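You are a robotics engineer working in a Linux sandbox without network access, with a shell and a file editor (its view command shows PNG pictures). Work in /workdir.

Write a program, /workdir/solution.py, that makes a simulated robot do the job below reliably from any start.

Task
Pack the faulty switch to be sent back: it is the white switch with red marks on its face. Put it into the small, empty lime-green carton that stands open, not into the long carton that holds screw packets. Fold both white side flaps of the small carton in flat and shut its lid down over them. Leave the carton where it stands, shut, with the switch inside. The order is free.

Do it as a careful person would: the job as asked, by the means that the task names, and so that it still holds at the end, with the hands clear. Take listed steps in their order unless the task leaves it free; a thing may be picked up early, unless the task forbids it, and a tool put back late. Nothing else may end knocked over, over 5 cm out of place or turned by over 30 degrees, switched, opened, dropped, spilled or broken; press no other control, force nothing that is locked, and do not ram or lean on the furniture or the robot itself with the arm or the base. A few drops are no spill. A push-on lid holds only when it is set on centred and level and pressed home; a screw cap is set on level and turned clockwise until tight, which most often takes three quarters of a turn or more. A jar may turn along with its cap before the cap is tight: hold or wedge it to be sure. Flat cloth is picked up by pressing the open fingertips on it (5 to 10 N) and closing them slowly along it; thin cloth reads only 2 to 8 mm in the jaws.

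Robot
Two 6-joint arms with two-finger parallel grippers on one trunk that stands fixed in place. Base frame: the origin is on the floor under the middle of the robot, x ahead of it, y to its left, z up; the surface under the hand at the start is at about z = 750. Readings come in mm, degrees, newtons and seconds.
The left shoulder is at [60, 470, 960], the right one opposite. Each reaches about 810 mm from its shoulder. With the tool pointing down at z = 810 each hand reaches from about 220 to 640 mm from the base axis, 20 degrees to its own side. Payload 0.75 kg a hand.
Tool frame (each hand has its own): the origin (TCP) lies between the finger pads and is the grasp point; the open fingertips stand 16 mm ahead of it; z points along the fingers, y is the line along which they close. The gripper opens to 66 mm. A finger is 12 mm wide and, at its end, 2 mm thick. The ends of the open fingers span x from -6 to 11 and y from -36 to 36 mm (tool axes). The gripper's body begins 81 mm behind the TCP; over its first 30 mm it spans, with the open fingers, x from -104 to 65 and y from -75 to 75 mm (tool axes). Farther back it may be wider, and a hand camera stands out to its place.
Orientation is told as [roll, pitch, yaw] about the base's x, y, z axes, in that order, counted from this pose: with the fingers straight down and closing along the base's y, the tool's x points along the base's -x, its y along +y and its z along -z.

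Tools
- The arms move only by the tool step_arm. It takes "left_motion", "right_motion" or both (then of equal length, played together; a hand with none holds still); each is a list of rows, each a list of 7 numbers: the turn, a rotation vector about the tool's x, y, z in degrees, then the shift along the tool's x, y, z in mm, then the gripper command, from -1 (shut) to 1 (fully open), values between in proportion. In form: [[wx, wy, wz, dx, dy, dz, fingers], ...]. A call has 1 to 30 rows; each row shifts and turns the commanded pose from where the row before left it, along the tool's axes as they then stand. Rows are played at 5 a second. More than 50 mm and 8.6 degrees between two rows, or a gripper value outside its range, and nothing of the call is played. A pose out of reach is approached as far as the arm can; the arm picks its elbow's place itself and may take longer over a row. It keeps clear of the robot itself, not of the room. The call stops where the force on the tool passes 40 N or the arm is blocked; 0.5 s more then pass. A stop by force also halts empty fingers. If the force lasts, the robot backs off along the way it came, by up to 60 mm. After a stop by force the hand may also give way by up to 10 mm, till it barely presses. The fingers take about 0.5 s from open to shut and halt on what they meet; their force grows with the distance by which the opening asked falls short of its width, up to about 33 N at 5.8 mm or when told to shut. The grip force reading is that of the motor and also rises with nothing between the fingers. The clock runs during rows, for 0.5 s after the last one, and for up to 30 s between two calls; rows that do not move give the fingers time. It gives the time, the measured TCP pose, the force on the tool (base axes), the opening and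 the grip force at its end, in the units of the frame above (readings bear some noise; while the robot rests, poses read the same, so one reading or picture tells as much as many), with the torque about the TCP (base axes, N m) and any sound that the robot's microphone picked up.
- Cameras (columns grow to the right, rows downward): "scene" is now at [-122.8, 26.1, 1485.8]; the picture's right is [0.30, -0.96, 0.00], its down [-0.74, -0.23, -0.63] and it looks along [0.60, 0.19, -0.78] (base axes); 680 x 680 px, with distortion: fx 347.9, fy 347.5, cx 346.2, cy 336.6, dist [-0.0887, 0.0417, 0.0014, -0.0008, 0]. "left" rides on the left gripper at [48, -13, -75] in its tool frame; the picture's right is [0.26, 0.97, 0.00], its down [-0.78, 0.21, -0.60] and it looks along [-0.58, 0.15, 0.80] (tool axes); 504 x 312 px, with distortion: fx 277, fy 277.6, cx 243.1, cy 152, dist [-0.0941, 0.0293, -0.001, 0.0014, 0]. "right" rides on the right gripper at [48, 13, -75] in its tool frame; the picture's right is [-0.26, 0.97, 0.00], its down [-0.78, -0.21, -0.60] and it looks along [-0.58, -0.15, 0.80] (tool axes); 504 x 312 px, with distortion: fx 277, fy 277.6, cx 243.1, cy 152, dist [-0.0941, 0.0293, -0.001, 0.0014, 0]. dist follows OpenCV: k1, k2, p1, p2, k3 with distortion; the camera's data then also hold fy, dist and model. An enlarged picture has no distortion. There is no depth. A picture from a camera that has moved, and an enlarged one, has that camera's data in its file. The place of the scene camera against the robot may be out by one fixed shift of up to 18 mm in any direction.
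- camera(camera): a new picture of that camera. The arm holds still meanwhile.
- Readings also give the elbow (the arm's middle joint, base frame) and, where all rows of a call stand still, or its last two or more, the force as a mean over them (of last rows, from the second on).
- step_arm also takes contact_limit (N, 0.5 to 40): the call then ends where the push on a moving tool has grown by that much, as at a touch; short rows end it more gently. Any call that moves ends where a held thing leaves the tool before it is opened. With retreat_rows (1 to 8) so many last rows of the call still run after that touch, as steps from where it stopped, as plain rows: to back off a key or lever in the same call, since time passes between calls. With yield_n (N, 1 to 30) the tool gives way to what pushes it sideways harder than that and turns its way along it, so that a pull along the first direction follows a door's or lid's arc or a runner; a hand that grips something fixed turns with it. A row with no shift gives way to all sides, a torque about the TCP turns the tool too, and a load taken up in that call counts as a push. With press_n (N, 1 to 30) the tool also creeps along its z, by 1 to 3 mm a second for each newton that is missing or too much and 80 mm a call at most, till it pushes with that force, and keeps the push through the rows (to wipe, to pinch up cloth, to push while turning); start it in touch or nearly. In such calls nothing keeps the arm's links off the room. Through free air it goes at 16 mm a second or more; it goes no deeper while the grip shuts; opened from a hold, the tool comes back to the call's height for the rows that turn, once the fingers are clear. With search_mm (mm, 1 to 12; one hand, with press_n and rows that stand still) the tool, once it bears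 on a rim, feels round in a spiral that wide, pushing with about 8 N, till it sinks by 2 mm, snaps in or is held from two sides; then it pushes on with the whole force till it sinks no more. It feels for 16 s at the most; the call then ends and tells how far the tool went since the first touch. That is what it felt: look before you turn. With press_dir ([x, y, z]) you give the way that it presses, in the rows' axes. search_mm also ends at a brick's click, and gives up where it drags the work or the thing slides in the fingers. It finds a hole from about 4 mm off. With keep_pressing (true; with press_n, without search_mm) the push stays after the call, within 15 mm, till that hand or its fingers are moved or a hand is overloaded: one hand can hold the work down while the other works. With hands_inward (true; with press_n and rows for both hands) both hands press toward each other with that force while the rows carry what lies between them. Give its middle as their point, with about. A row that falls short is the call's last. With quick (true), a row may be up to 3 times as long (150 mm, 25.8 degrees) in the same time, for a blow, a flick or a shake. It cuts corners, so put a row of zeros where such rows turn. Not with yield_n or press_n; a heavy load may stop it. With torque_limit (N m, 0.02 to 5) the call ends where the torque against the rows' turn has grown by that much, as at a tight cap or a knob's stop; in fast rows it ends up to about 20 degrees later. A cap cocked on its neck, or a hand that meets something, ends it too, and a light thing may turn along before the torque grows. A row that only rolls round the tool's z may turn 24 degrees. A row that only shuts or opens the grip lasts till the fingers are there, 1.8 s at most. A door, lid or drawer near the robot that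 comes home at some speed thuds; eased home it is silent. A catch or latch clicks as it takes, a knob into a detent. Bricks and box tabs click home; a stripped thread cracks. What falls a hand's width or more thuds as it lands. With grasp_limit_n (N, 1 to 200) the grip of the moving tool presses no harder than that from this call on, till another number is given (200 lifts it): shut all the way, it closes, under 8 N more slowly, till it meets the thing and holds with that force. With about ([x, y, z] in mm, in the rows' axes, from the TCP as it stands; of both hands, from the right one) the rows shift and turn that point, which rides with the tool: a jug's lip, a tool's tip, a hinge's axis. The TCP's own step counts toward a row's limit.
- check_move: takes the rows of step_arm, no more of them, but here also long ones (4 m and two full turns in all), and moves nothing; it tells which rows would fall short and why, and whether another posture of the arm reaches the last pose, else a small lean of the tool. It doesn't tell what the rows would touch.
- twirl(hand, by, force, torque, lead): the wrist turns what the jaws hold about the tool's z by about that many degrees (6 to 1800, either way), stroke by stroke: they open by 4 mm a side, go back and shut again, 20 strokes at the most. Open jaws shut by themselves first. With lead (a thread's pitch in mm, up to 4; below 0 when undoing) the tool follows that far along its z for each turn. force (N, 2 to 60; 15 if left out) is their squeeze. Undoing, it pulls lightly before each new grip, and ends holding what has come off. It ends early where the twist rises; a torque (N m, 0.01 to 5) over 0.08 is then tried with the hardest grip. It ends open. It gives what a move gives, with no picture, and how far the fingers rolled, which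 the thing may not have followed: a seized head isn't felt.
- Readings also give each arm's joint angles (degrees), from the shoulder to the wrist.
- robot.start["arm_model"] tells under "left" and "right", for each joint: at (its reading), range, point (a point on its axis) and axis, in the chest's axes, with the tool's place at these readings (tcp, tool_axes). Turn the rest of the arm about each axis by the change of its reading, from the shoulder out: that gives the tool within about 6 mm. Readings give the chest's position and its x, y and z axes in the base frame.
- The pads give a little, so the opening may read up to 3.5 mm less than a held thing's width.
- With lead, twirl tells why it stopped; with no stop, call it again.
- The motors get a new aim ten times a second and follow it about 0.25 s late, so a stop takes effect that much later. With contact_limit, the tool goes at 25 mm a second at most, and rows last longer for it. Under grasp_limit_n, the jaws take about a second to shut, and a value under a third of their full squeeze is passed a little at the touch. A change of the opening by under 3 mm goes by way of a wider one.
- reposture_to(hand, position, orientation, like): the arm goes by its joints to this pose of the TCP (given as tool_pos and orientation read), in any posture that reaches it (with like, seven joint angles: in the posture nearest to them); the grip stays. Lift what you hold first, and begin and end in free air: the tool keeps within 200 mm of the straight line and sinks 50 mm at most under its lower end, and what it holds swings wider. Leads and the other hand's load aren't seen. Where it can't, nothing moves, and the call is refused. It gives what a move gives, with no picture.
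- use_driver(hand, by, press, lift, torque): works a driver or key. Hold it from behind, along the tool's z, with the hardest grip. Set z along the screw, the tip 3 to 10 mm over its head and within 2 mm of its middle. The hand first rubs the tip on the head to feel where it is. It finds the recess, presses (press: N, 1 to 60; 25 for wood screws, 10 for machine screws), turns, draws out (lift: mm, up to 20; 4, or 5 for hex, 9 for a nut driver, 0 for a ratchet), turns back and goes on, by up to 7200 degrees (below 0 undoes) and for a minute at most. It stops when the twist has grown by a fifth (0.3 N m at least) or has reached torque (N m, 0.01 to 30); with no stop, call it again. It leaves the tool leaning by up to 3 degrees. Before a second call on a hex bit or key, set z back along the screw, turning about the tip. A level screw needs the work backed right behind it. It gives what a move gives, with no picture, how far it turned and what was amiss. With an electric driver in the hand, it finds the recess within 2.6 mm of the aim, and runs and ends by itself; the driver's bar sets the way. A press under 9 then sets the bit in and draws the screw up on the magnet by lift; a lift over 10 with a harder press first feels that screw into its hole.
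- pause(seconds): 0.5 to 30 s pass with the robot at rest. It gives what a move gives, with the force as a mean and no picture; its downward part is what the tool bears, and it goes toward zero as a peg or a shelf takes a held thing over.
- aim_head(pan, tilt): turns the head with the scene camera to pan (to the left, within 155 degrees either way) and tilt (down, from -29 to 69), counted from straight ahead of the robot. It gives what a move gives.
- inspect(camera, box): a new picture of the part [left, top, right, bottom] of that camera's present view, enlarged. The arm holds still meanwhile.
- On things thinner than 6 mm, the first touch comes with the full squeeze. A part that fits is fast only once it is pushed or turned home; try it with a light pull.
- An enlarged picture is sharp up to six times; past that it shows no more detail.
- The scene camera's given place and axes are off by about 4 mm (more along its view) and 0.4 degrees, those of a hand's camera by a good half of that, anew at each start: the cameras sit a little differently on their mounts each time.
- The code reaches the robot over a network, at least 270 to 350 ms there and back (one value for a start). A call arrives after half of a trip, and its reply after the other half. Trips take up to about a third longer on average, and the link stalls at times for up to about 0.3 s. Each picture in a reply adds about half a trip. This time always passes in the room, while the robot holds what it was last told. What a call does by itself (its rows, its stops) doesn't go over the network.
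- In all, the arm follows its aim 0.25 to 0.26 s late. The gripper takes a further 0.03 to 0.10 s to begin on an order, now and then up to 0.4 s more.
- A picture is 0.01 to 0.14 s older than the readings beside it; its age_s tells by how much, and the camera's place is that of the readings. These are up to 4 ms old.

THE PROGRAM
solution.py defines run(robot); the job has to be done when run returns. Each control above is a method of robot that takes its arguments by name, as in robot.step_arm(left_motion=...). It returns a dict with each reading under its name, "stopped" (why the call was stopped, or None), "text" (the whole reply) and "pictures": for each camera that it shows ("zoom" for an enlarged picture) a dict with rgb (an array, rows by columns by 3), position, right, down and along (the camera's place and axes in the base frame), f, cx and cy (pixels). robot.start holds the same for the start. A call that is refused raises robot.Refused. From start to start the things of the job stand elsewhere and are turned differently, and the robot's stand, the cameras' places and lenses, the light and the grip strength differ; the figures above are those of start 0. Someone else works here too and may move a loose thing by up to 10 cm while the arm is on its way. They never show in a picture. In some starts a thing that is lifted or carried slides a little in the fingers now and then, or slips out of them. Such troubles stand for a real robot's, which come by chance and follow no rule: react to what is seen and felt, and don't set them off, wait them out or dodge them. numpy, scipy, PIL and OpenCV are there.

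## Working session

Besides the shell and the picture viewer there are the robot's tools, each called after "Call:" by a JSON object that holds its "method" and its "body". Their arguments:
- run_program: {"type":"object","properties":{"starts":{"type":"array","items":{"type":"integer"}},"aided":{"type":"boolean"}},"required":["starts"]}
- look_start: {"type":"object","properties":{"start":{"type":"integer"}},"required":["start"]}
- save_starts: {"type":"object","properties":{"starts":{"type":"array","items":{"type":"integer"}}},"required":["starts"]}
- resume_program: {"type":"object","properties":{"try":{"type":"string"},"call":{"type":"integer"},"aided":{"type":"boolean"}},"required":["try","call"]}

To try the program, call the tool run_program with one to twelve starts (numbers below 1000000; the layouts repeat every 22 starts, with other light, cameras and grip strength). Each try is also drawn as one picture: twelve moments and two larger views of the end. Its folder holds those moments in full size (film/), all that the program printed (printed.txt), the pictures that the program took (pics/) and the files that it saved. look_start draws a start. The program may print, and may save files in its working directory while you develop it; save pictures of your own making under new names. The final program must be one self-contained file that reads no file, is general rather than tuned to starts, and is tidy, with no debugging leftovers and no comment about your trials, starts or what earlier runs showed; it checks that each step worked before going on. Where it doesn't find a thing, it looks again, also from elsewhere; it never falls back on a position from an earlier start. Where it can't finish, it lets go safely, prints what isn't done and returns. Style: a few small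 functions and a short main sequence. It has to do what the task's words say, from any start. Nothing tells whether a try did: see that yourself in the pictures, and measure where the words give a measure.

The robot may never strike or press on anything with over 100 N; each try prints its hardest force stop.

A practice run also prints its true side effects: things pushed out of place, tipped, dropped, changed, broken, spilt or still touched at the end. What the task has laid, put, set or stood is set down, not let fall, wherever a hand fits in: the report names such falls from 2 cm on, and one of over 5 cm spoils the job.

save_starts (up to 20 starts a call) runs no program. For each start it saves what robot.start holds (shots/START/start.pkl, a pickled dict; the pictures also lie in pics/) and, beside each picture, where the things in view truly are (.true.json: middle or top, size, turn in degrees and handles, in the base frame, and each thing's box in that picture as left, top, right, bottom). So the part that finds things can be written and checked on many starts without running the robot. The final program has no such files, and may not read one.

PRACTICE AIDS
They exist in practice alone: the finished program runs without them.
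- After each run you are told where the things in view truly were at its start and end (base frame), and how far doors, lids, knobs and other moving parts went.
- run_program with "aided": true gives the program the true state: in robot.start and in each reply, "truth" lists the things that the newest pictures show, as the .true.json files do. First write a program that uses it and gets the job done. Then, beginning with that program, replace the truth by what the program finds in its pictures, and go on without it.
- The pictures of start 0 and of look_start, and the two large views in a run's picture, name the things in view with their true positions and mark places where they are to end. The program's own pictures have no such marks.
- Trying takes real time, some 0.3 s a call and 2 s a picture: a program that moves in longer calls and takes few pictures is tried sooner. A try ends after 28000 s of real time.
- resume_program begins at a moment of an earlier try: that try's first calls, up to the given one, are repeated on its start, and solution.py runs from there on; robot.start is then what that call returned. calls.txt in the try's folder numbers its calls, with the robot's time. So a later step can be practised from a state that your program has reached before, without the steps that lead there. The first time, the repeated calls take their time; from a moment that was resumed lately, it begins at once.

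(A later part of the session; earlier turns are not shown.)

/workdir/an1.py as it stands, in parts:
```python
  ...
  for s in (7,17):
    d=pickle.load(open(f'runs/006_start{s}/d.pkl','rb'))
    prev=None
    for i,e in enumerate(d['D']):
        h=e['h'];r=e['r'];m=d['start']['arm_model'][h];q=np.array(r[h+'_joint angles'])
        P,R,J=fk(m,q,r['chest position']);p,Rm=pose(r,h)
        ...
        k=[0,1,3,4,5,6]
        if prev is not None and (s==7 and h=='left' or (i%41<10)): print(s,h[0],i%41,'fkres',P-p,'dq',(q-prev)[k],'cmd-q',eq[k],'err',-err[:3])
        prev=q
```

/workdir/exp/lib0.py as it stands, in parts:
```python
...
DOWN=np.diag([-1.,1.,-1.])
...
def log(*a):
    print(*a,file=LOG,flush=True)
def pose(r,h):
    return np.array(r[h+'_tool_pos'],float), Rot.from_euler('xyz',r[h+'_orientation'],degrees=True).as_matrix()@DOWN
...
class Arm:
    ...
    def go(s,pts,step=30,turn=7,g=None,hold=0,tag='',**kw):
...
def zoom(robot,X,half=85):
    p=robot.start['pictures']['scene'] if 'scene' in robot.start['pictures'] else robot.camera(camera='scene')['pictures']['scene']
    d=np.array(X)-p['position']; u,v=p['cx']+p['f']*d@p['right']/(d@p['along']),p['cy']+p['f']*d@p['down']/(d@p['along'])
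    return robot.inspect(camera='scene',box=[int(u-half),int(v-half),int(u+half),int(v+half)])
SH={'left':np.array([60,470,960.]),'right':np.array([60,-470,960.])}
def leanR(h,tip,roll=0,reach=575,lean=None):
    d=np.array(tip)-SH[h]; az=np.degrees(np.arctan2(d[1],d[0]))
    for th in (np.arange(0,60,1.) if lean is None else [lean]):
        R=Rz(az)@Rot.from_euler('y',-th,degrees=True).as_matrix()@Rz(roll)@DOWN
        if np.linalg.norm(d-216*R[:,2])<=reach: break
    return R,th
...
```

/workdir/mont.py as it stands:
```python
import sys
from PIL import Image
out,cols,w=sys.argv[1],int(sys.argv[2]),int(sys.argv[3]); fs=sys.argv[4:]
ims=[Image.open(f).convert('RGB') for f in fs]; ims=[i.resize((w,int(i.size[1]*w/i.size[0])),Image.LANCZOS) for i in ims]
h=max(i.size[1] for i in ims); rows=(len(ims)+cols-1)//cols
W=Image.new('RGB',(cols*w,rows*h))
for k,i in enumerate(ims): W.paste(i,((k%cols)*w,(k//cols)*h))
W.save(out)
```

View /workdir/pics/a.png

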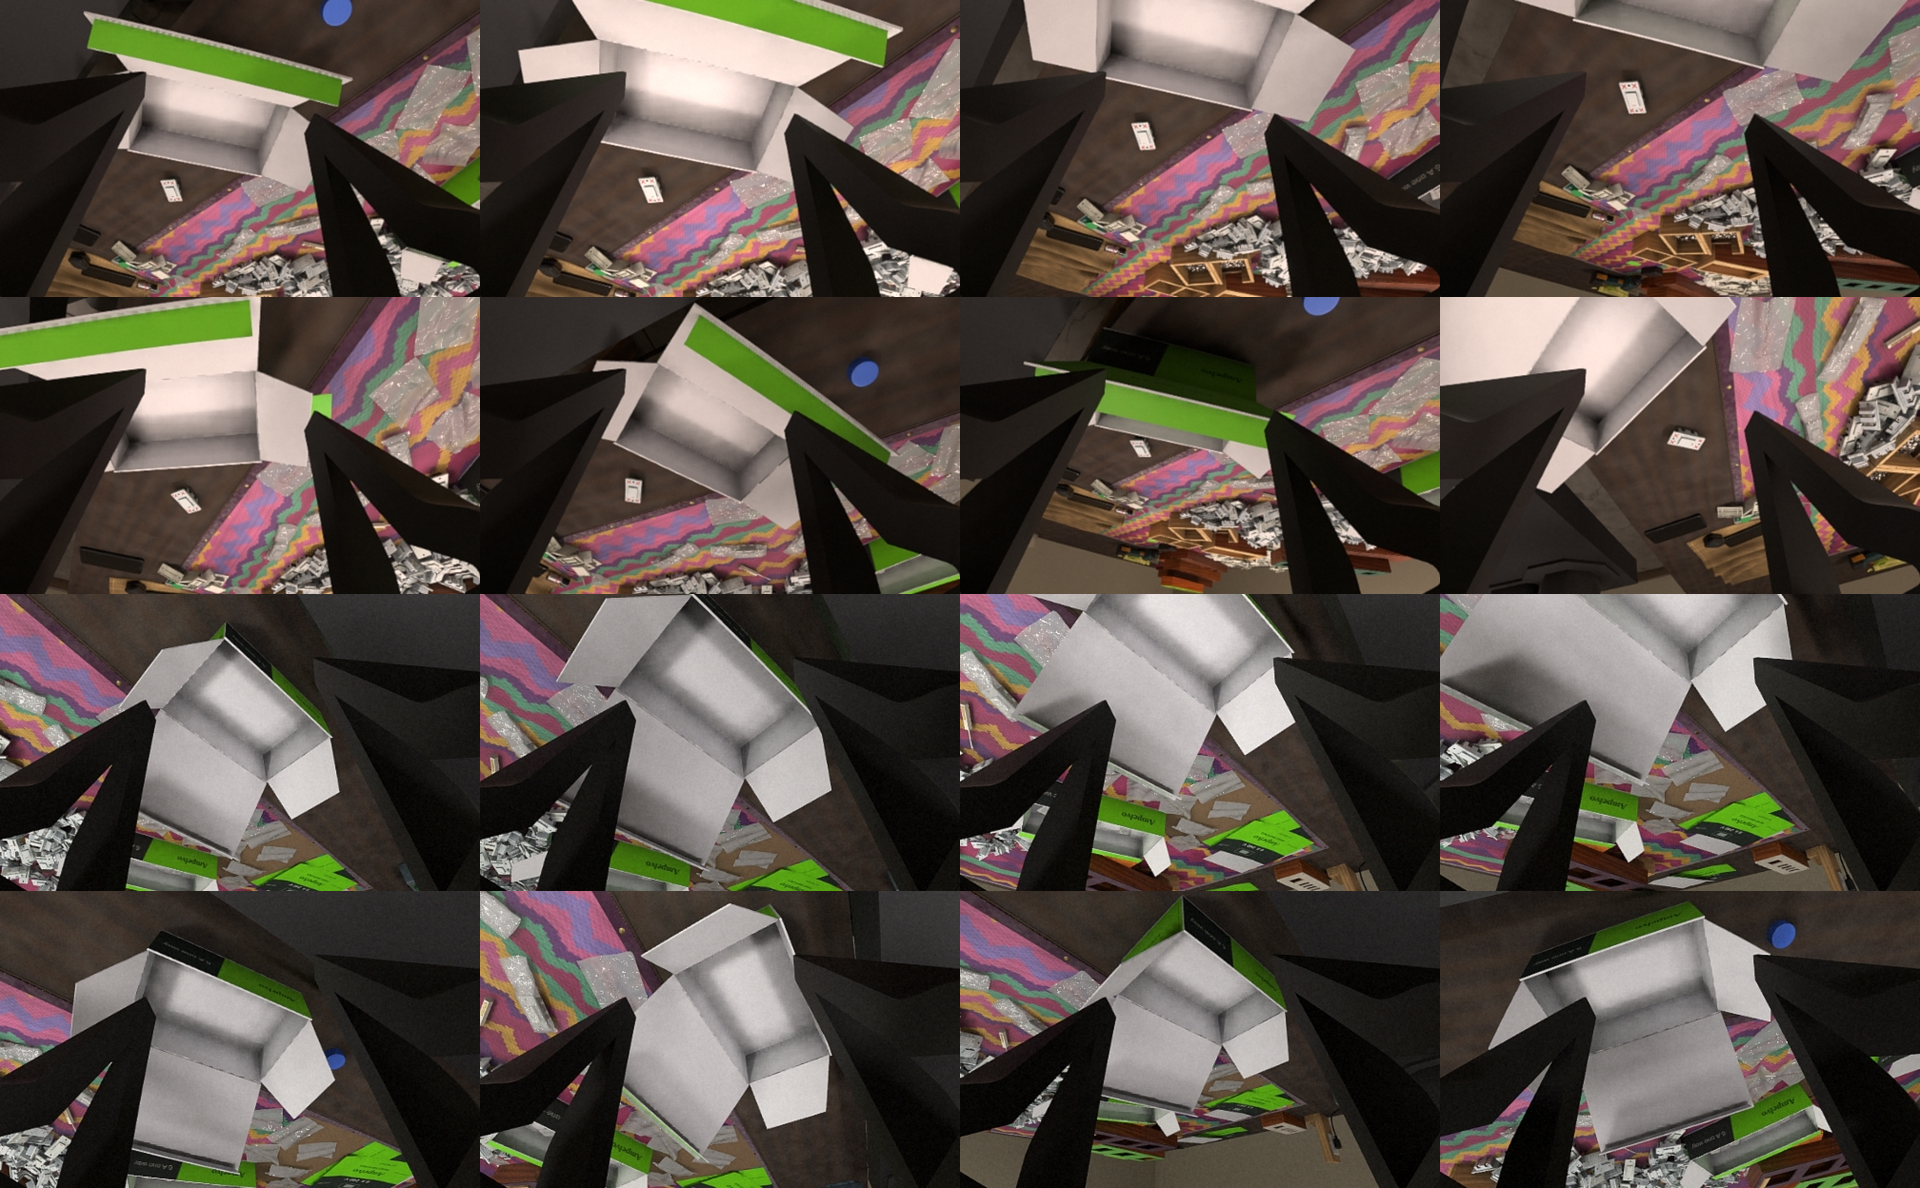

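```bash
cd /workdir; python3 - <<'E'
import re
s=open('an1.py').read()
s=s.replace("        h=e['h'];r=e['r'];m=","        if e['h']+'_joint angles' not in e['r']: continue\n        h=e['h'];r=e['r'];m=").replace("(s==7 and h=='left' or (i%41<10))","(s==7 and h=='left' or (s==17 and h=='right' and i%2))").replace("'fkres',P-p,","")
open('an1.py','w').write(s)
E
python3 an1.py; python3 -c "
import pickle
d=pickle.load(open('runs/006_start7/d.pkl','rb')); print(d['D'][0]['r'].keys(), d['D'][0]['r']['text'])"
```

```text
7 l 11 dq [ 0.   0.1 -1.7  0.   1.3  0. ] cmd-q [-0.2  0.1 -0.3  0.2  0.3 -0.4] err [-1.  -0.4 -0.6]
7 l 12 dq [-0.1  0.  -1.7  0.   1.8 -0.1] cmd-q [-0.2  0.  -0.4  0.2  0.3 -0.3] err [-0.7  0.1 -2.2]
7 l 13 dq [ 0.   0.1 -2.1  0.   2.1 -0.1] cmd-q [-0.1  0.  -0.3  0.2  0.2 -0.3] err [-0.3 -0.1 -1.2]
7 l 14 dq [ 0.   0.  -1.6  0.   1.9  0. ] cmd-q [-0.1  0.1 -0.7  0.2  0.3 -0.3] err [-0.9  1.2 -3. ]
7 l 15 dq [ 0.   0.  -2.1  0.   1.8  0. ] cmd-q [-0.1  0.3 -0.9  0.2  0.5 -0.2] err [-0.8  1.3 -2.2]
7 l 16 dq [-0.1  0.  -2.   0.   2.1  0. ] cmd-q [-0.1  0.5 -1.   0.2  0.4 -0.3] err [-1.1  2.2 -1.4]
7 l 17 dq [ 0.1  0.   1.2  0.  -1.6  0. ] cmd-q [-0.1  0.3  0.   0.2 -0.1 -0.3] err [-0.6  0.5  2.1]
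7 l 18 dq [ 0.   0.   2.3  0.  -2.   0. ] cmd-q [-0.1  0.1 -0.1  0.2 -0.1 -0.3] err [-0.6  0.7  0.2]
7 l 19 dq [ 0.   0.   1.8  0.  -1.8  0. ] cmd-q [-0.2 -0.   0.2  0.2 -0.3 -0.3] err [-0.5  0.1  0.9]
7 l 20 dq [ 0.   0.   1.8  0.  -1.8  0. ] cmd-q [-0.1  0.   0.2  0.2 -0.3 -0.3] err [-0.2  0.1  1.5]
7 l 21 dq [ 0.  -0.1  2.   0.  -2.1  0. ] cmd-q [-0.2  0.1  0.2  0.2 -0.1 -0.2] err [-0.5 -0.4  1.3]
7 l 22 dq [ 0.2  0.   1.8  0.  -1.9  0.2] cmd-q [-0.3  0.1  0.2  0.2 -0.1 -0.4] err [-1.5 -0.9  2. ]
7 l 23 dq [ 0.   1.4 -2.1  0.   0.6  0. ] cmd-q [-0.4  0.8 -0.8  0.2  0.3 -0.4] err [-3.1  1.4  2.2]
7 l 24 dq [ 0.   2.2 -3.2  0.   1.1  0. ] cmd-q [-0.4  0.7 -0.7  0.2  0.3 -0.5] err [-3.3  1.   2.2]
7 l 25 dq [-0.1  2.1 -3.  -0.1  0.9  0. ] cmd-q [-0.2  0.8 -1.   0.2  0.4 -0.4] err [-2.4  1.9  1.1]
7 l 26 dq [ 0.   2.4 -3.7  0.   1.4  0. ] cmd-q [-0.2  0.7 -0.9  0.2  0.4 -0.4] err [-2.1  1.6  1.3]
7 l 27 dq [-0.1  2.1 -3.5  0.   1.3 -0.1] cmd-q [-0.2  0.8 -1.   0.2  0.4 -0.4] err [-2.2  1.9  1.5]
7 l 28 dq [ 0.   0.2  2.2  0.  -0.8  0. ] cmd-q [-0.2 -1.7  0.5  0.2 -0.1 -0.3] err [  0.6  -2.6 -11.7]
7 l 29 dq [ 0.  -2.3  3.6  0.  -1.2  0. ] cmd-q [-0.2 -1.6  0.4  0.2 -0.2 -0.3] err [  0.4  -2.2 -11.3]
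7 l 30 dq [ 0.  -2.   3.1  0.  -1.2  0. ] cmd-q [-0.1 -1.8  0.6  0.2 -0.1 -0.3] err [  1.1  -3.  -11.4]
7 l 31 dq [ 0.  -2.2  3.2  0.  -1.2  0. ] cmd-q [-0.1 -1.8  0.6  0.2 -0.2 -0.3] err [  1.2  -3.  -10.7]
7 l 32 dq [ 0.  -2.   3.1  0.  -1.  -0.1] cmd-q [-0.1 -1.7  0.5  0.2 -0.1 -0.3] err [  1.2  -2.7 -11. ]
7 l 33 dq [-1.2 -0.3  0.3  0.3  0.  -0.1] cmd-q [-0.2 -1.4  0.1  0.   0.  -0.2] err [ -0.7  -2.4 -10.1]
7 l 34 dq [-1.   0.   0.  -0.1  0.   0. ] cmd-q [-0.5 -1.3  0.1  0.1  0.1 -0.1] err [ -2.4  -3.3 -10.2]
7 l 35 dq [-1.5  0.   0.  -0.1  0.1  0. ] cmd-q [-0.3 -1.2 -0.1  0.2 -0.  -0.2] err [ -1.1  -1.6 -10.1]
7 l 36 dq [-1.3 -0.1  0.   0.   0.   0. ] cmd-q [-0.3 -1.  -0.4  0.2  0.2 -0.2] err [-1.3 -0.7 -9.8]
7 l 37 dq [ 0.9  0.   0.   0.  -0.2  0. ] cmd-q [ 0.1 -1.1 -0.2  0.2  0.2 -0. ] err [ 1.9  0.2 -9.6]
7 l 38 dq [ 1.2 -0.1  0.   0.2  0.2 -0.1] cmd-q [ 0.2 -1.2 -0.   0.   0.  -0.1] err [ 1.8  0.1 -9.4]
7 l 39 dq [ 1.3  0.   0.  -0.1  0.1  0. ] cmd-q [ 0.2 -1.2  0.   0.1 -0.2 -0.1] err [ 1.7  0.5 -8.9]
7 l 40 dq [ 1.3  0.   0.   0.  -0.1  0. ] cmd-q [ 0.2 -1.1  0.1  0.1 -0.  -0.1] err [ 1.9 -0.2 -8.6]
17 r 10 dq [ -4.3 -16.4  20.2  -0.5  -4.3   0.1] cmd-q [ 0.1  0.6 -0.6  0.5 -0.2  0.1] err [-0.1 -4.4  0.4]
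17 r 12 dq [ 0.1  0.  -1.7  0.   1.9  0. ] cmd-q [-0.1  0.1 -0.8  0.5  0.3 -0.1] err [-0.2 -2.4 -3.9]
17 r 14 dq [ 0.   0.  -2.1  0.   2.1  0. ] cmd-q [-0.1 -0.1 -0.6  0.5  0.2 -0.1] err [-0.  -1.8 -4.2]
17 r 16 dq [ 0.1  0.  -1.8  0.   1.8  0. ] cmd-q [-0.2 -0.1 -0.7  0.5  0.3 -0.2] err [-0.3 -0.9 -4.4]
17 r 18 dq [ 0.   0.   2.3  0.  -2.1  0. ] cmd-q [-0.3 -0.1  0.4  0.5 -0.3 -0.2] err [0.3 0.4 1.7]
17 r 20 dq [ 0.   0.   1.6  0.  -1.8  0. ] cmd-q [-0.3  0.   0.6  0.5 -0.4 -0.1] err [0.5 0.6 3.4]
17 r 22 dq [ 0.   0.   1.8  0.  -1.9  0. ] cmd-q [-0.2  0.5  0.1  0.5 -0.2 -0.2] err [-0.2 -0.8  3.9]
17 r 24 dq [ 0.   2.  -2.4  0.   0.5  0. ] cmd-q [-0.3  0.6 -0.5  0.5  0.1 -0.2] err [-1.4 -2.2  1. ]
17 r 26 dq [ 0.   1.9 -2.5  0.   0.6  0. ] cmd-q [-0.3  0.5 -0.5  0.5 -0.  -0.2] err [-1.7 -2.1  0.9]
17 r 28 dq [0.  0.1 1.1 0.  0.1 0. ] cmd-q [-0.3 -1.5  0.7  0.5 -0.4 -0.2] err [ 1.2  2.3 -7.6]
17 r 30 dq [ 0.  -2.1  2.5  0.  -0.5  0. ] cmd-q [-0.3 -1.4  0.4  0.5 -0.4 -0.2] err [ 0.9  1.6 -7.2]
17 r 32 dq [-0.1 -2.   2.2  0.  -0.3 -0.1] cmd-q [-0.2 -1.2  0.4  0.5 -0.3 -0.1] err [ 1.1  1.3 -5.8]
17 r 34 dq [ 1.6 -0.1  0.1  0.   0.   0.1] cmd-q [ 0.  -0.9 -0.1  0.5  0.1 -0.3] err [ 2.1 -0.1 -6.5]
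17 r 36 dq [1.8 0.  0.  0.  0.  0.2] cmd-q [-0.2 -0.6 -0.5  0.5  0.1 -0.5] err [ 0.2 -1.3 -6.2]
17 r 38 dq [-1.5  0.  -0.1  0.   0.1  0.1] cmd-q [-0.5 -0.8 -0.1  0.5  0.1 -0.4] err [-0.7  1.2 -5.9]
17 r 40 dq [-1.6  0.   0.   0.   0.  -0.1] cmd-q [-0.4 -0.9  0.1  0.5  0.  -0.4] err [ 0.2  1.5 -5.6]
dict_keys(['stopped', 'text', 'taken', 'truth', 'pictures']) taken
```

```bash
cd /workdir; cat > fitdev.py <<'E'
import numpy as np, cv2, pickle, json, glob
from scipy.spatial.transform import Rotation as Rot
from scipy.optimize import least_squares
from scipy.ndimage import map_coordinates
np.set_printoptions(precision=1,suppress=True,linewidth=200)
NONE,WHITE,GREEN,PRINT=0,1,2,3
G=dict(hx=100.,hy=62.5,H=65.,fx=99.,fz=63.,fl=70.,fy0=60.,fya=-35.,fyb=59.,ly=62.5,lz=66.,ll=125.,lx=100.,tx=96.,td=23.,ti=3.)
def panels(ang,g=G):
    hx,hy,H=g['hx'],g['hy'],g['H']
    P=[([[-hx,-hy,1],[-hx,hy,1],[hx,hy,1],[hx,-hy,1]],WHITE,WHITE)]
    c=[(-hx,-hy),(hx,-hy),(hx,hy),(-hx,hy)]
    for i in range(4):
        a,b=c[i],c[(i+1)%4]; h=H if i%2==0 else g['fz']
        P.append(([[*a,0],[*b,0],[*b,h],[*a,h]],PRINT if i%2==0 else GREEN,WHITE))
    for s,a in((-1,ang[0]),(1,ang[1])):
        a=np.radians(a); x,z=s*(g['fx']-g['fl']*np.cos(a)),g['fz']+g['fl']*np.sin(a)
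        P.append(([[s*g['fx'],-g['fy0'],g['fz']],[s*g['fx'],g['fy0'],g['fz']],[x,g['fyb'],z],[x,g['fya'],z]],WHITE,WHITE))
    a=np.radians(ang[2]); o=np.array([0,g['ly'],g['lz']]); d=np.array([0,-np.cos(a),np.sin(a)]); n=np.array([0,-np.sin(a),-np.cos(a)]); X=np.array([1.,0,0])
    e=o+g['ll']*d; P.append(([o+g['lx']*X,o-g['lx']*X,e-g['lx']*X,e+g['lx']*X],PRINT,WHITE))
    e=e-g['ti']*d; f=e+g['td']*n; P.append(([e+g['tx']*X,e-g['tx']*X,f-g['tx']*X,f+g['tx']*X],GREEN,WHITE))
    return np.array([p[0] for p in P],float),np.array([p[1:] for p in P])
class View:
    def __init__(s,p):
        s.K=np.array([[p['f'],0,p['cx']],[0,p.get('fy',p['f']),p['cy']],[0,0,1]])
        s.rgb=cv2.undistort(p['rgb'],s.K,np.array(p['dist'],float)) if 'dist' in p else p['rgb']
        s.pos=np.array(p['position'],float); s.R=np.array([p['right'],p['down'],p['along']],float).T
    def proj(s,X):
        d=(X-s.pos)@s.R@s.K.T; return d[...,:2]/d[...,2:]
def cast(Q,lab,K,uv):
    """Q in camera frame"""
    rays=np.c_[uv,np.ones(len(uv))]@np.linalg.inv(K).T
    depth=np.full(len(uv),1e9); out=np.zeros(len(uv),int)
    for q,l in zip(Q,lab):
        n=np.cross(q[1]-q[0],q[2]-q[1]); k=n@q[0]
        side=rays@np.cross(q,np.roll(q,-1,0)).T*np.sign(k)
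        t=k/(rays@n+1e-12)
        hit=(side>0).all(1)&(t<depth)
        depth[hit]=t[hit]; out[hit]=l[0] if k<0 else l[1]
    return out,depth
def channels(rgb):
    f=cv2.GaussianBlur(rgb.astype(np.float32),(0,0),0.8)
    return f.min(2), f[...,1]-np.maximum(f[...,0],f[...,2])
def measure(Q,lab,K,ch,rng,n=14,mask=None):
    """returns (panel,edge,t) samples, normal, target"""
    t=(np.arange(n)+.5)/n
    I,J,Tt=[a.ravel() for a in np.meshgrid(np.arange(len(Q)),np.arange(4),t,indexing='ij')]
    A,B=Q[I,J],Q[I,(J+1)%4]; X=A+(B-A)*Tt[:,None]
    pr=lambda X:(X@K.T)[:,:2]/X[:,2:]
    uv=pr(X); d=pr(X+(B-A)*.01)-uv; nr=np.c_[-d[:,1],d[:,0]]/np.linalg.norm(d,axis=1)[:,None]
    a,da=cast(Q,lab,K,uv-1.5*nr); b,db=cast(Q,lab,K,uv+1.5*nr)
    _,d0=cast(Q,lab,K,uv)
    h,w=ch[0].shape
    ok=(a!=b)&(d0>X[:,2]-3)&(X[:,2]>20)&(uv.min(1)>4)&(uv[:,0]<w-5)&(uv[:,1]<h-5)&((a==WHITE)|(b==WHITE)|(a==GREEN)&(b==NONE)|(b==GREEN)&(a==NONE))&(I>0)
    if mask is not None: ok&=~mask[np.clip(uv[:,1],0,h-1).astype(int),np.clip(uv[:,0],0,w-1).astype(int)]
    I,J,Tt,uv,nr,a,b=[v[ok] for v in(I,J,Tt,uv,nr,a,b)]
    s=np.arange(-rng-1,rng+1.01,.5); pts=uv[:,None]+s[None,:,None]*nr[:,None]
    pw,pg=[map_coordinates(c,[pts[...,1],pts[...,0]],order=1,mode='nearest') for c in ch]
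    prof=np.where(((a==WHITE)|(b==WHITE))[:,None],pw*np.where(b==WHITE,1,-1)[:,None],pg*np.where(b==GREEN,1,-1)[:,None])
    g=prof[:,4:]-prof[:,:-4]; s=s[2:-2]
    k=(g*np.exp(-.5*(s/rng)**2)).argmax(1); st=g[np.arange(len(k)),k]
    return I,J,Tt,nr,uv+s[k][:,None]*nr,st
def resid(Q,K,m):
    I,J,Tt,nr,tg,st=m
    A,B=Q[I,J],Q[I,(J+1)%4]; X=A+(B-A)*Tt[:,None]
    return (((X@K.T)[:,:2]/X[:,2:]-tg)*nr).sum(1)*(st>8)
def draw(rgb,Q,K,m=None,sc=1):
    im=cv2.resize(rgb,None,fx=sc,fy=sc,interpolation=cv2.INTER_CUBIC)
    for q in Q:
        uv=((q@K.T)[:,:2]/q[:,2:]+.5)*sc-.5; cv2.polylines(im,[np.round(uv*16).astype(np.int32)],True,(255,0,0),1,cv2.LINE_AA,4)
    if m is not None:
        for p,s in zip(m[4],m[5]):
            if s>8: cv2.circle(im,tuple(np.round((p+.5)*sc-.5).astype(int)),1,(0,0,255),-1)
    return im
def Rz(a): return Rot.from_euler('z',a,degrees=True).as_matrix()
def loadpic(f):
    p=json.load(open(f[:-4]+'.json')); p['rgb']=cv2.imread(f)[...,::-1].copy(); return p
E
cat > an2.py <<'E'
from fitdev import *
import sys
views=[]
def add(p,c,yaw,name,hand=False):
    v=View(p); views.append(dict(v=v,c=np.array([c[0],c[1],750.]),R=Rz(yaw),ch=channels(v.rgb),x=np.zeros(6),name=name,hand=hand))
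for s,c,y in((1,(375,59),-76),(3,(363,37),15)): add(loadpic(f'runs/003_start{s}/pics/001_zoom.png'),c,y,f'z{s}')
for s,c,y in((7,(331,-34),32),(17,(308,-44),-83)):
    d=pickle.load(open(f'runs/006_start{s}/d.pkl','rb'))
    add(d['zoom']['pictures']['zoom'],c,y,f'z{s}')
    k=0
    for e in d['D']:
        if e['r']['pictures']:
            if k%10 in(0,1,4,5,9): add(e['r']['pictures'][e['h']],c,y,f'{s}{e["h"][0]}{k%10}',True)
            k+=1
def Qc(w,x,g):
    Q,lab=panels([130,130,130.2],g); v=w['v']
    X=(Q@w['R'].T+w['c']-v.pos-x[:3])@Rot.from_rotvec(x[3:],degrees=True).as_matrix()@v.R
    return X,lab
def fitview(w,g,rngs):
    for rng in rngs:
        Q,lab=Qc(w,w['x'],g); m=w['m']=measure(Q,lab,w['v'].K,w['ch'],rng,mask=w.get('mask'))
        pw=np.array([.3]*3+[.3]*3) if w['hand'] else np.array([.1]*3+[3]*3)
        w['x']=least_squares(lambda x:np.r_[resid(Qc(w,x,g)[0],w['v'].K,m),x*pw*.5],w['x'],loss='cauchy',f_scale=max(.7,rng/4)).x
for w in views:
    if w['hand']:
        dark=(w['v'].rgb.max(2)<60)
        h=w['name'].strip('0123456789'); st=w['name'][:w['name'].index(h)+1]
        al=np.array([u['v'].rgb.max(2) for u in views if u['name'].startswith(st)]).max(0)
        w['mask']=cv2.dilate(cv2.morphologyEx((al<55).astype(np.uint8),cv2.MORPH_OPEN,np.ones((5,5))),np.ones((13,13)))>0
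    fitview(w,G,[30,24,18,12,8,5,3])
g=dict(G); keys=[k for k in g if k not in('hx',)]
for it in range(4):
    def f(p):
        gg=dict(g,**dict(zip(keys,p)))
        return np.concatenate([resid(Qc(w,w['x'],gg)[0],w['v'].K,w['m']) for w in views]+[(p-[G[k] for k in keys])*.3])
    p=least_squares(f,[g[k] for k in keys],loss='cauchy',f_scale=1).x; g.update(zip(keys,p))
    for w in views: fitview(w,g,[6,3])
print({k:round(float(v),1) for k,v in g.items()})
ims=[]
for w in views:
    r=resid(Qc(w,w['x'],g)[0],w['v'].K,w['m']); v=w['v']
    Rr=Rot.from_rotvec(w['x'][3:],degrees=True).as_matrix()
    out=[w['name'],'dpos',w['x'][:3],'drot',w['x'][3:],'inl',round(np.mean((abs(r)<1)&(w['m'][5]>8)),2)]
    if w['hand']:
        sg=1 if 'r' in w['name'] else -1
        tipc=np.array([[-.26*sg,.97,0],[-.78,-.21*sg,-.6],[-.58,-.15*sg,.8]])@(np.array([0,0,16])-[48,13*sg,-75])
        out+=['tip',w['x'][:3]+(Rr-np.eye(3))@v.R@tipc]
    print(*out)
    im=draw(v.rgb,Qc(w,w['x'],g)[0],v.K,w['m']); cv2.imwrite(f'pics/f_{w["name"]}.png',im[...,::-1])
E
python3 an2.py; python3 mont.py pics/a.png 3 640 pics/f_z1.png pics/f_z3.png pics/f_z7.png pics/f_7l0.png pics/f_17r0.png pics/f_17l5.png
```

```text
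{'hx': 100.0, 'hy': 62.8, 'H': 64.9, 'fx': 98.6, 'fz': 62.0, 'fl': 71.2, 'fy0': 60.8, 'fya': -27.7, 'fyb': 57.5, 'ly': 62.7, 'lz': 66.8, 'll': 126.1, 'lx': 100.7, 'tx': 95.5, 'td': 21.9, 'ti': 5.1}
z1 dpos [ 11.5  -0.5 -14. ] drot [ 0.  -0.6  0.4] inl 0.87
z3 dpos [ 6.7 -4.4  4.4] drot [-0.5  0.7 -0.1] inl 0.7
z7 dpos [  0.2 -15.2 -17.7] drot [0.2 0.1 0.9] inl 0.79
7l0 dpos [-5.3 -1.5  2.3] drot [-0.5  0.4  2.5] inl 0.86 tip [-4.3 -0.8  2.4]
7l1 dpos [-4.8 -1.2  0.8] drot [-0.6  0.3  2.7] inl 0.95 tip [-3.6 -0.5  0.9]
7l4 dpos [-1.5  2.1  0.5] drot [-0.9  0.6  2.5] inl 0.91 tip [-0.5  1.5  1. ]
7l5 dpos [-7.2 -4.4 -0.2] drot [-0.4  0.1  2.9] inl 0.86 tip [-6.4 -2.8 -0.2]
7l9 dpos [-4.9 -1.2  2. ] drot [-0.5  0.3  2.5] inl 0.86 tip [-3.9 -0.6  2.1]
7r0 dpos [-0.1  7.5 -3.1] drot [ 2.1 -2.   1.8] inl 0.88 tip [ 1.9 12.1 -0.5]
7r1 dpos [-3.1  5.8 -7.5] drot [ 2.9 -2.3  1.5] inl 0.92 tip [-0.6 11.5 -4.2]
7r4 dpos [-3.8  6.6 -4.2] drot [ 3.1 -1.4  1.4] inl 0.94 tip [-2.2 12.5 -1.9]
7r5 dpos [-4.9  8.5 -5.3] drot [ 1.7 -3.2  1.3] inl 0.95 tip [-0.9 11.7 -2.7]
7r9 dpos [-4.2  7.9 -7.1] drot [ 2.5 -2.6  1.4] inl 0.88 tip [-1.1 12.7 -3.9]
z17 dpos [-8.7  6.5 -8.7] drot [-0.  -0.2  0.5] inl 0.89
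17l0 dpos [-6.2  0.7  2.6] drot [-1.7  3.4  8.4] inl 0.86 tip [-6.1  2.8  1.8]
17l1 dpos [-4.9  0.1  4.2] drot [-1.5  3.4  8.6] inl 0.95 tip [-4.9  2.6  3.2]
17l4 dpos [-6.   2.2  3.3] drot [-1.9  3.2  8.5] inl 0.92 tip [-4.3  1.7  3.9]
17l5 dpos [-2.1  0.9  3.2] drot [-1.2  3.4  8.1] inl 0.94 tip [-4.5  5.   1.2]
17l9 dpos [-5.9  0.   3.5] drot [-1.5  3.2  8.5] inl 0.87 tip [-5.9  2.3  2.6]
17r0 dpos [-1.8 -0.4  0.4] drot [ 1.1 -1.3  5. ] inl 0.95 tip [-2.9  4.4  1.9]
17r1 dpos [ 10.5 -49.5 -83.6] drot [17.7 -2.   6.9] inl 0.34 tip [  7.4 -19.5 -67. ]
17r4 dpos [-0.5 -3.6  0.5] drot [ 1.8 -0.5  5.3] inl 0.97 tip [-2.   3.4  1.6]
17r5 dpos [-0.9  1.6  4. ] drot [ 0.5 -1.3  4.8] inl 0.8 tip [-2.5  4.2  4.9]
17r9 dpos [-1.4 -0.7  0.2] drot [ 1.2 -1.2  5. ] inl 0.97 tip [-2.7  4.3  1.7]
```

View /workdir/pics/a.png

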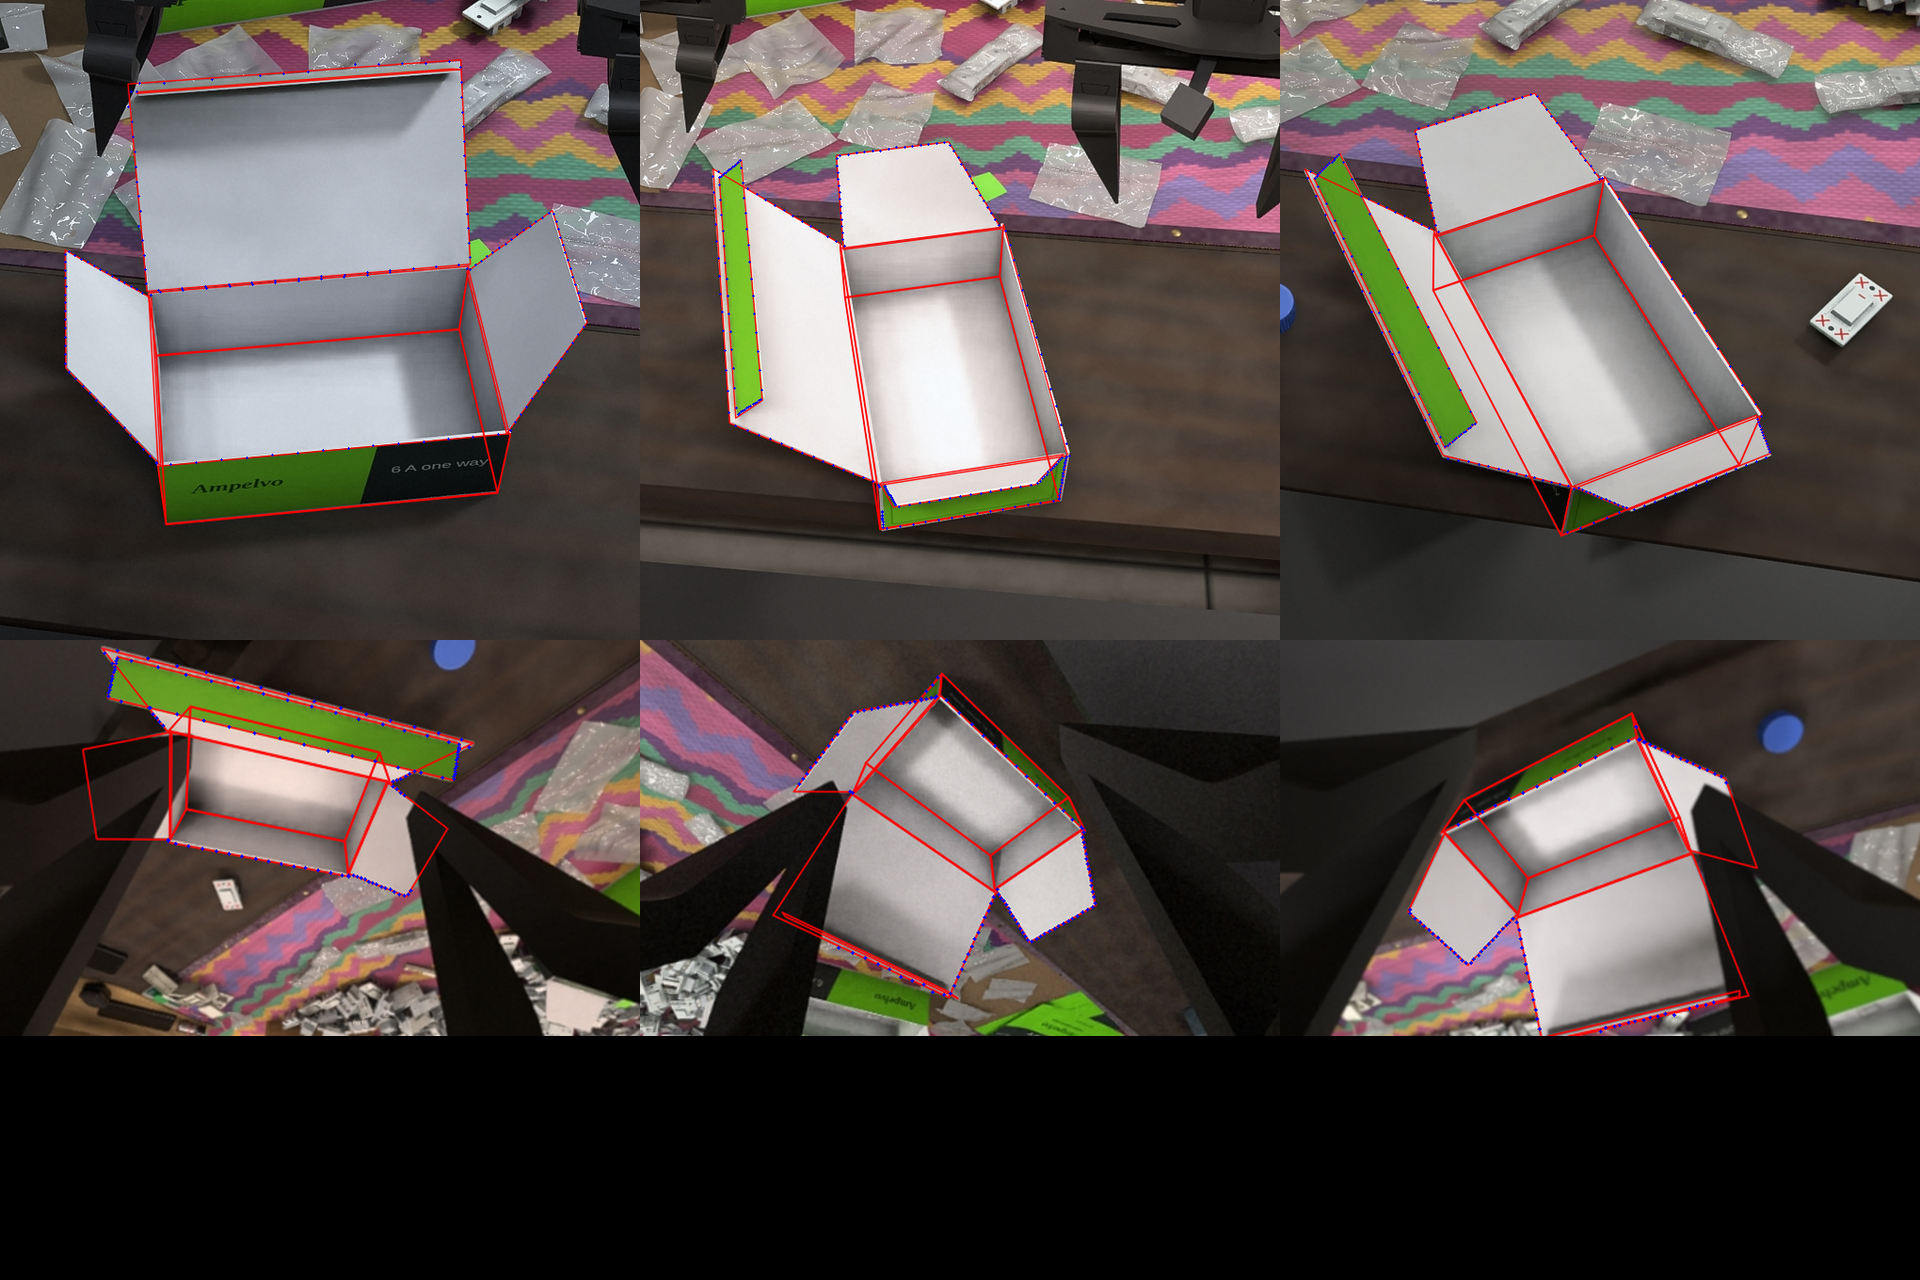

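```bash
cd /workdir; cat > exp/e4.py <<'E'
import pickle
def run(robot):
    A={h:Arm(robot,h) for h in SH}
    for h in SH:
        A[h].go([(SH[h]+[300,0,130],DOWN)],step=40)
    robot.aim_head(pan=0,tilt=55)
    robot.start['pictures']=robot.camera(camera='scene')['pictures']
    cam=robot.start['pictures']['scene']['position']
    L=A['left']; D=[]
    tcp=np.array([170,-40,1000.])
    mid=tcp+[0,70,40]; ray=mid-cam; ray/=np.linalg.norm(ray)
    z=np.array([0.25,-0.85,-0.45]); z-=ray*(z@ray); z/=np.linalg.norm(z)
    log(z,ray)
    L.go([(np.array([250,100,1050.]),leanR('left',[250,100,1050],0,lean=30)[0])],g=-1)
    for x,g in((ray*-1,-1),(np.cross(ray,z),-1),(np.cross(ray,z),1),(-ray,1)):
        R=np.array([x,np.cross(z,x),z]).T
        L.go([(tcp,R)],g=g,hold=3)
        r=zoom(robot,tcp-z*90,110)
        D.append((pose(L.r,'left'),r['pictures']['zoom']))
    pickle.dump(D,open('d.pkl','wb'))
    L.go([(np.array([250,100,1050.]),leanR('left',[250,100,1050],0,lean=0)[0])],g=-1,hold=3)
    robot.camera(camera='left')
    r=robot.inspect(camera='left',box=[150,20,350,144]); log(r['text'],{k:(v if k!='rgb' else v.shape) for k,v in r['pictures']['zoom'].items()})
    r=robot.inspect(camera='left',box=[150,20,250,120]); log(r['text'],{k:(v if k!='rgb' else v.shape) for k,v in r['pictures']['zoom'].items()})
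    r=robot.inspect(camera='scene',box=[100,200,580,400]); log(r['text'],{k:(v if k!='rgb' else v.shape) for k,v in r['pictures']['zoom'].items()})
E
cat exp/lib0.py exp/e4.py > solution.py
```

```text
(no output)
```

Call:
{"method": "run_program", "body": {"starts": [14], "aided": true}}

```text
start 14: the program ran to its end; ended at 33 s after 18 calls; force stops 0; side effects: none; picture: runs/007_start14/film.png
truly, at the start (base frame, mm): red-crossed returned switch middle [447.0, -154.0, 758.0], turned -169.0 degrees; small lime carton middle [355.0, 253.0, 782.0], turned -39.0 degrees; small lime carton left flap middle [266.0, 334.0, 838.0], turned to 130.0 degrees (shut 0.0, open 175.0); small lime carton right flap middle [452.0, 183.0, 838.0], turned to 130.0 degrees (shut 0.0, open 175.0); small lime carton lid middle [422.0, 336.0, 870.0], turned to 130.2 degrees (shut 0.0, open 170.0); blanking plate middle [454.0, -526.0, 768.0], turned 180.0 degrees; blanking plate middle [518.0, -515.0, 782.0], turned -97.0 degrees; blanking plate middle [503.0, -523.0, 766.0], turned 37.0 degrees; blanking plate middle [506.0, -550.0, 765.0], turned -180.0 degrees; spare phone middle [314.0, -568.0, 755.0], turned -82.0 degrees; blanking plate middle [542.0, -511.0, 764.0], turned -96.0 degrees; green bottle cap middle [491.0, -588.0, 762.0], turned -90.0 degrees; fennel sachet middle [505.0, -589.0, 754.0], its own corners [[464.0, -554.0, 754.0], [464.0, -624.0, 754.0], [545.0, -624.0, 754.0], [545.0, -554.0, 754.0]], 100% lying open; blanking plate middle [576.0, -539.0, 774.0], turned 152.0 degrees; earbud case lid middle [399.0, -668.0, 774.0], turned to -0.0 degrees (shut 0.0, open 100.0); socket insert middle [571.0, -528.0, 760.0],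 turned 7.0 degrees
truly, at the end (base frame, mm): red-crossed returned switch middle [447.0, -154.0, 758.0], turned -169.0 degrees; small lime carton middle [355.0, 253.0, 782.0], turned -39.0 degrees; small lime carton left flap middle [266.0, 334.0, 838.0], turned to 130.0 degrees (shut 0.0, open 175.0); small lime carton right flap middle [452.0, 183.0, 838.0], turned to 130.0 degrees (shut 0.0, open 175.0); small lime carton lid middle [422.0, 336.0, 870.0], turned to 130.2 degrees (shut 0.0, open 170.0); blanking plate middle [454.0, -526.0, 768.0], turned 180.0 degrees; blanking plate middle [518.0, -515.0, 782.0], turned -97.0 degrees; spare phone middle [314.0, -568.0, 755.0], turned -82.0 degrees; blanking plate middle [503.0, -523.0, 766.0], turned 37.0 degrees; blanking plate middle [506.0, -550.0, 765.0], turned -180.0 degrees; green bottle cap middle [491.0, -588.0, 762.0], turned -90.0 degrees; earbud case lid middle [399.0, -668.0, 774.0], turned to -0.0 degrees (shut 0.0, open 100.0); blanking plate middle [542.0, -511.0, 764.0], turned -96.0 degrees; fennel sachet middle [505.0, -589.0, 754.0], its own corners [[464.0, -554.0, 754.0], [464.0, -624.0, 754.0], [545.0, -624.0, 754.0], [545.0, -554.0, 754.0]], 100% lying open; earbud case middle [399.0, -666.0, 760.0], turned -42.0 degrees; blanking plate middle [576.0, -539.0, 774.0], turned 152.0 degrees
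truly, parts that move: small lime carton left flap turns from 0 (shut) to 175 (open) degrees: 130 at the start, 130 to 130 on the way, 130 at the end; small lime carton right flap turns from 0 (shut) to 175 (open) degrees: 130 at the start, 130 to 130 on the way, 130 at the end; small lime carton lid turns from 0 (shut) to 170 (open) degrees: 130.2 at the start, 130.2 to 130.2 on the way, 130.2 at the end; earbud case lid turns from 0 (shut) to 100 (open) degrees: -0 at the start, -0 to -0 on the way, -0 at the end; piano switch rocker turns from 0 (shut) to 10 (open) degrees: 0 at the start, 0 to 0 on the way, 0 at the end
```

```bash
cd /workdir; d=$(ls -d runs/* | tail -1); cut -c1-330 $d/log.txt | tail -9; cat > an3.py <<'E'
from fitdev import *
import sys
D=pickle.load(open(sys.argv[1]+'/d.pkl','rb'))
out=[]
for k,((p,R),pic) in enumerate(D):
    v=View(pic); ax=1 if k in(0,3) else 0
    a,z=np.meshgrid(np.arange(-140,140,1/3),np.arange(-250,50,1/3))
    X=p+a[...,None]*R[:,ax]+z[...,None]*R[:,2]
    uv=v.proj(X).astype(np.float32)
    im=cv2.remap(v.rgb,uv[...,0],uv[...,1],cv2.INTER_LINEAR); im=(255*(im/255.)**.5).astype(np.uint8)
    for t in range(-120,140,20): cv2.line(im,((t+140)*3,0),((t+140)*3,900),(255,255,0) if t else (255,0,0),1); cv2.putText(im,str(t),((t+140)*3,890),0,.5,(255,0,0),1)
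    for t in range(-240,50,20): cv2.line(im,(0,(t+250)*3),(840,(t+250)*3),(255,255,0) if t else (255,0,0),1); cv2.putText(im,str(t),(0,(t+250)*3),0,.5,(255,0,0),1)
    out.append(im)
cv2.imwrite('pics/a.png',cv2.resize(np.hstack([out[0],out[1],out[3]]),None,fx=.75,fy=.75,interpolation=cv2.INTER_AREA)[...,::-1])
E
python3 an3.py $d
```

```text
 left t 7.9 cmd [ 250.  100. 1050.] err [-1.5  4.9 -1.7] [ 1.  -0.1  0.4] F [-4.9, 10.5, -3.6] gap 0.0 None ([355.0, 253.0, 782.0], -39.0, 0, [130.0, 130.0, 130.2]) []
 left t 13.3 cmd [ 170.  -40. 1000.] err [ 2.5 -0.9 -2.5] [ 0.6 -0.8  0.1] F [1.7, 0.2, 7.5] gap 0.0 None ([355.0, 253.0, 782.0], -39.0, 0, [130.0, 130.0, 130.2]) []
 left t 17.9 cmd [ 170.  -40. 1000.] err [ 1.6  0.2 -4.9] [ 0.8 -0.3  0.4] F [1.2, 1.1, 4.4] gap 0.0 None ([355.0, 253.0, 782.0], -39.0, 0, [130.0, 130.0, 130.2]) []
 left t 20.5 cmd [ 170.  -40. 1000.] err [ 1.2  0.1 -5. ] [ 0.8 -0.5  0.4] F [1.6, 0.5, 4.5] gap 66.0 None ([355.0, 253.0, 782.0], -39.0, 0, [130.0, 130.0, 130.2]) []
 left t 25.1 cmd [ 170.  -40. 1000.] err [ 0.8 -0.3 -4.8] [ 0.6 -0.9  0.2] F [-1.1, 2.8, 5.3] gap 66.0 None ([355.0, 253.0, 782.0], -39.0, 0, [130.0, 130.0, 130.2]) []
 left t 31.1 cmd [ 250.  100. 1050.] err [ 1.3 -1.4 -8.6] [ 1.1 -0.1  0.4] F [2.2, -2.2, -0.7] gap 0.0 None ([355.0, 253.0, 782.0], -39.0, 0, [130.0, 130.0, 130.2]) []
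2.44 times; it has an f, cx and cy of its own {'position': array([ 216.6,  133.8, 1117.2]), 'right': array([0.7, 0.7, 0. ]), 'down': array([ 0.5, -0.6,  0.6]), 'along': array([ 0.4, -0.4, -0.8]), 'f': 677.0, 'cx': 234.8, 'cy': 331.9, 'age_s': 0.037, 'rgb': (313, 504, 3)}
3.01 times; it has an f, cx and cy of its own {'position': array([ 216.6,  133.9, 1117.1]), 'right': array([0.7, 0.7, 0. ]), 'down': array([ 0.5, -0.6,  0.6]), 'along': array([ 0.4, -0.4, -0.8]), 'f': 835.0, 'cx': 386.4, 'cy': 408.9, 'age_s': 0.045, 'rgb': (313, 504, 3)}
1.35 times; it has an f, cx and cy of its own {'position': array([-123.8,    0. , 1479.9]), 'right': array([-0., -1.,  0.]), 'down': array([-0.8,  0. , -0.6]), 'along': array([ 0.6, -0. , -0.8]), 'f': 378.1, 'cx': 347.8, 'cy': 392.7, 'age_s': 0.047, 'rgb': (680, 680, 3)}
```

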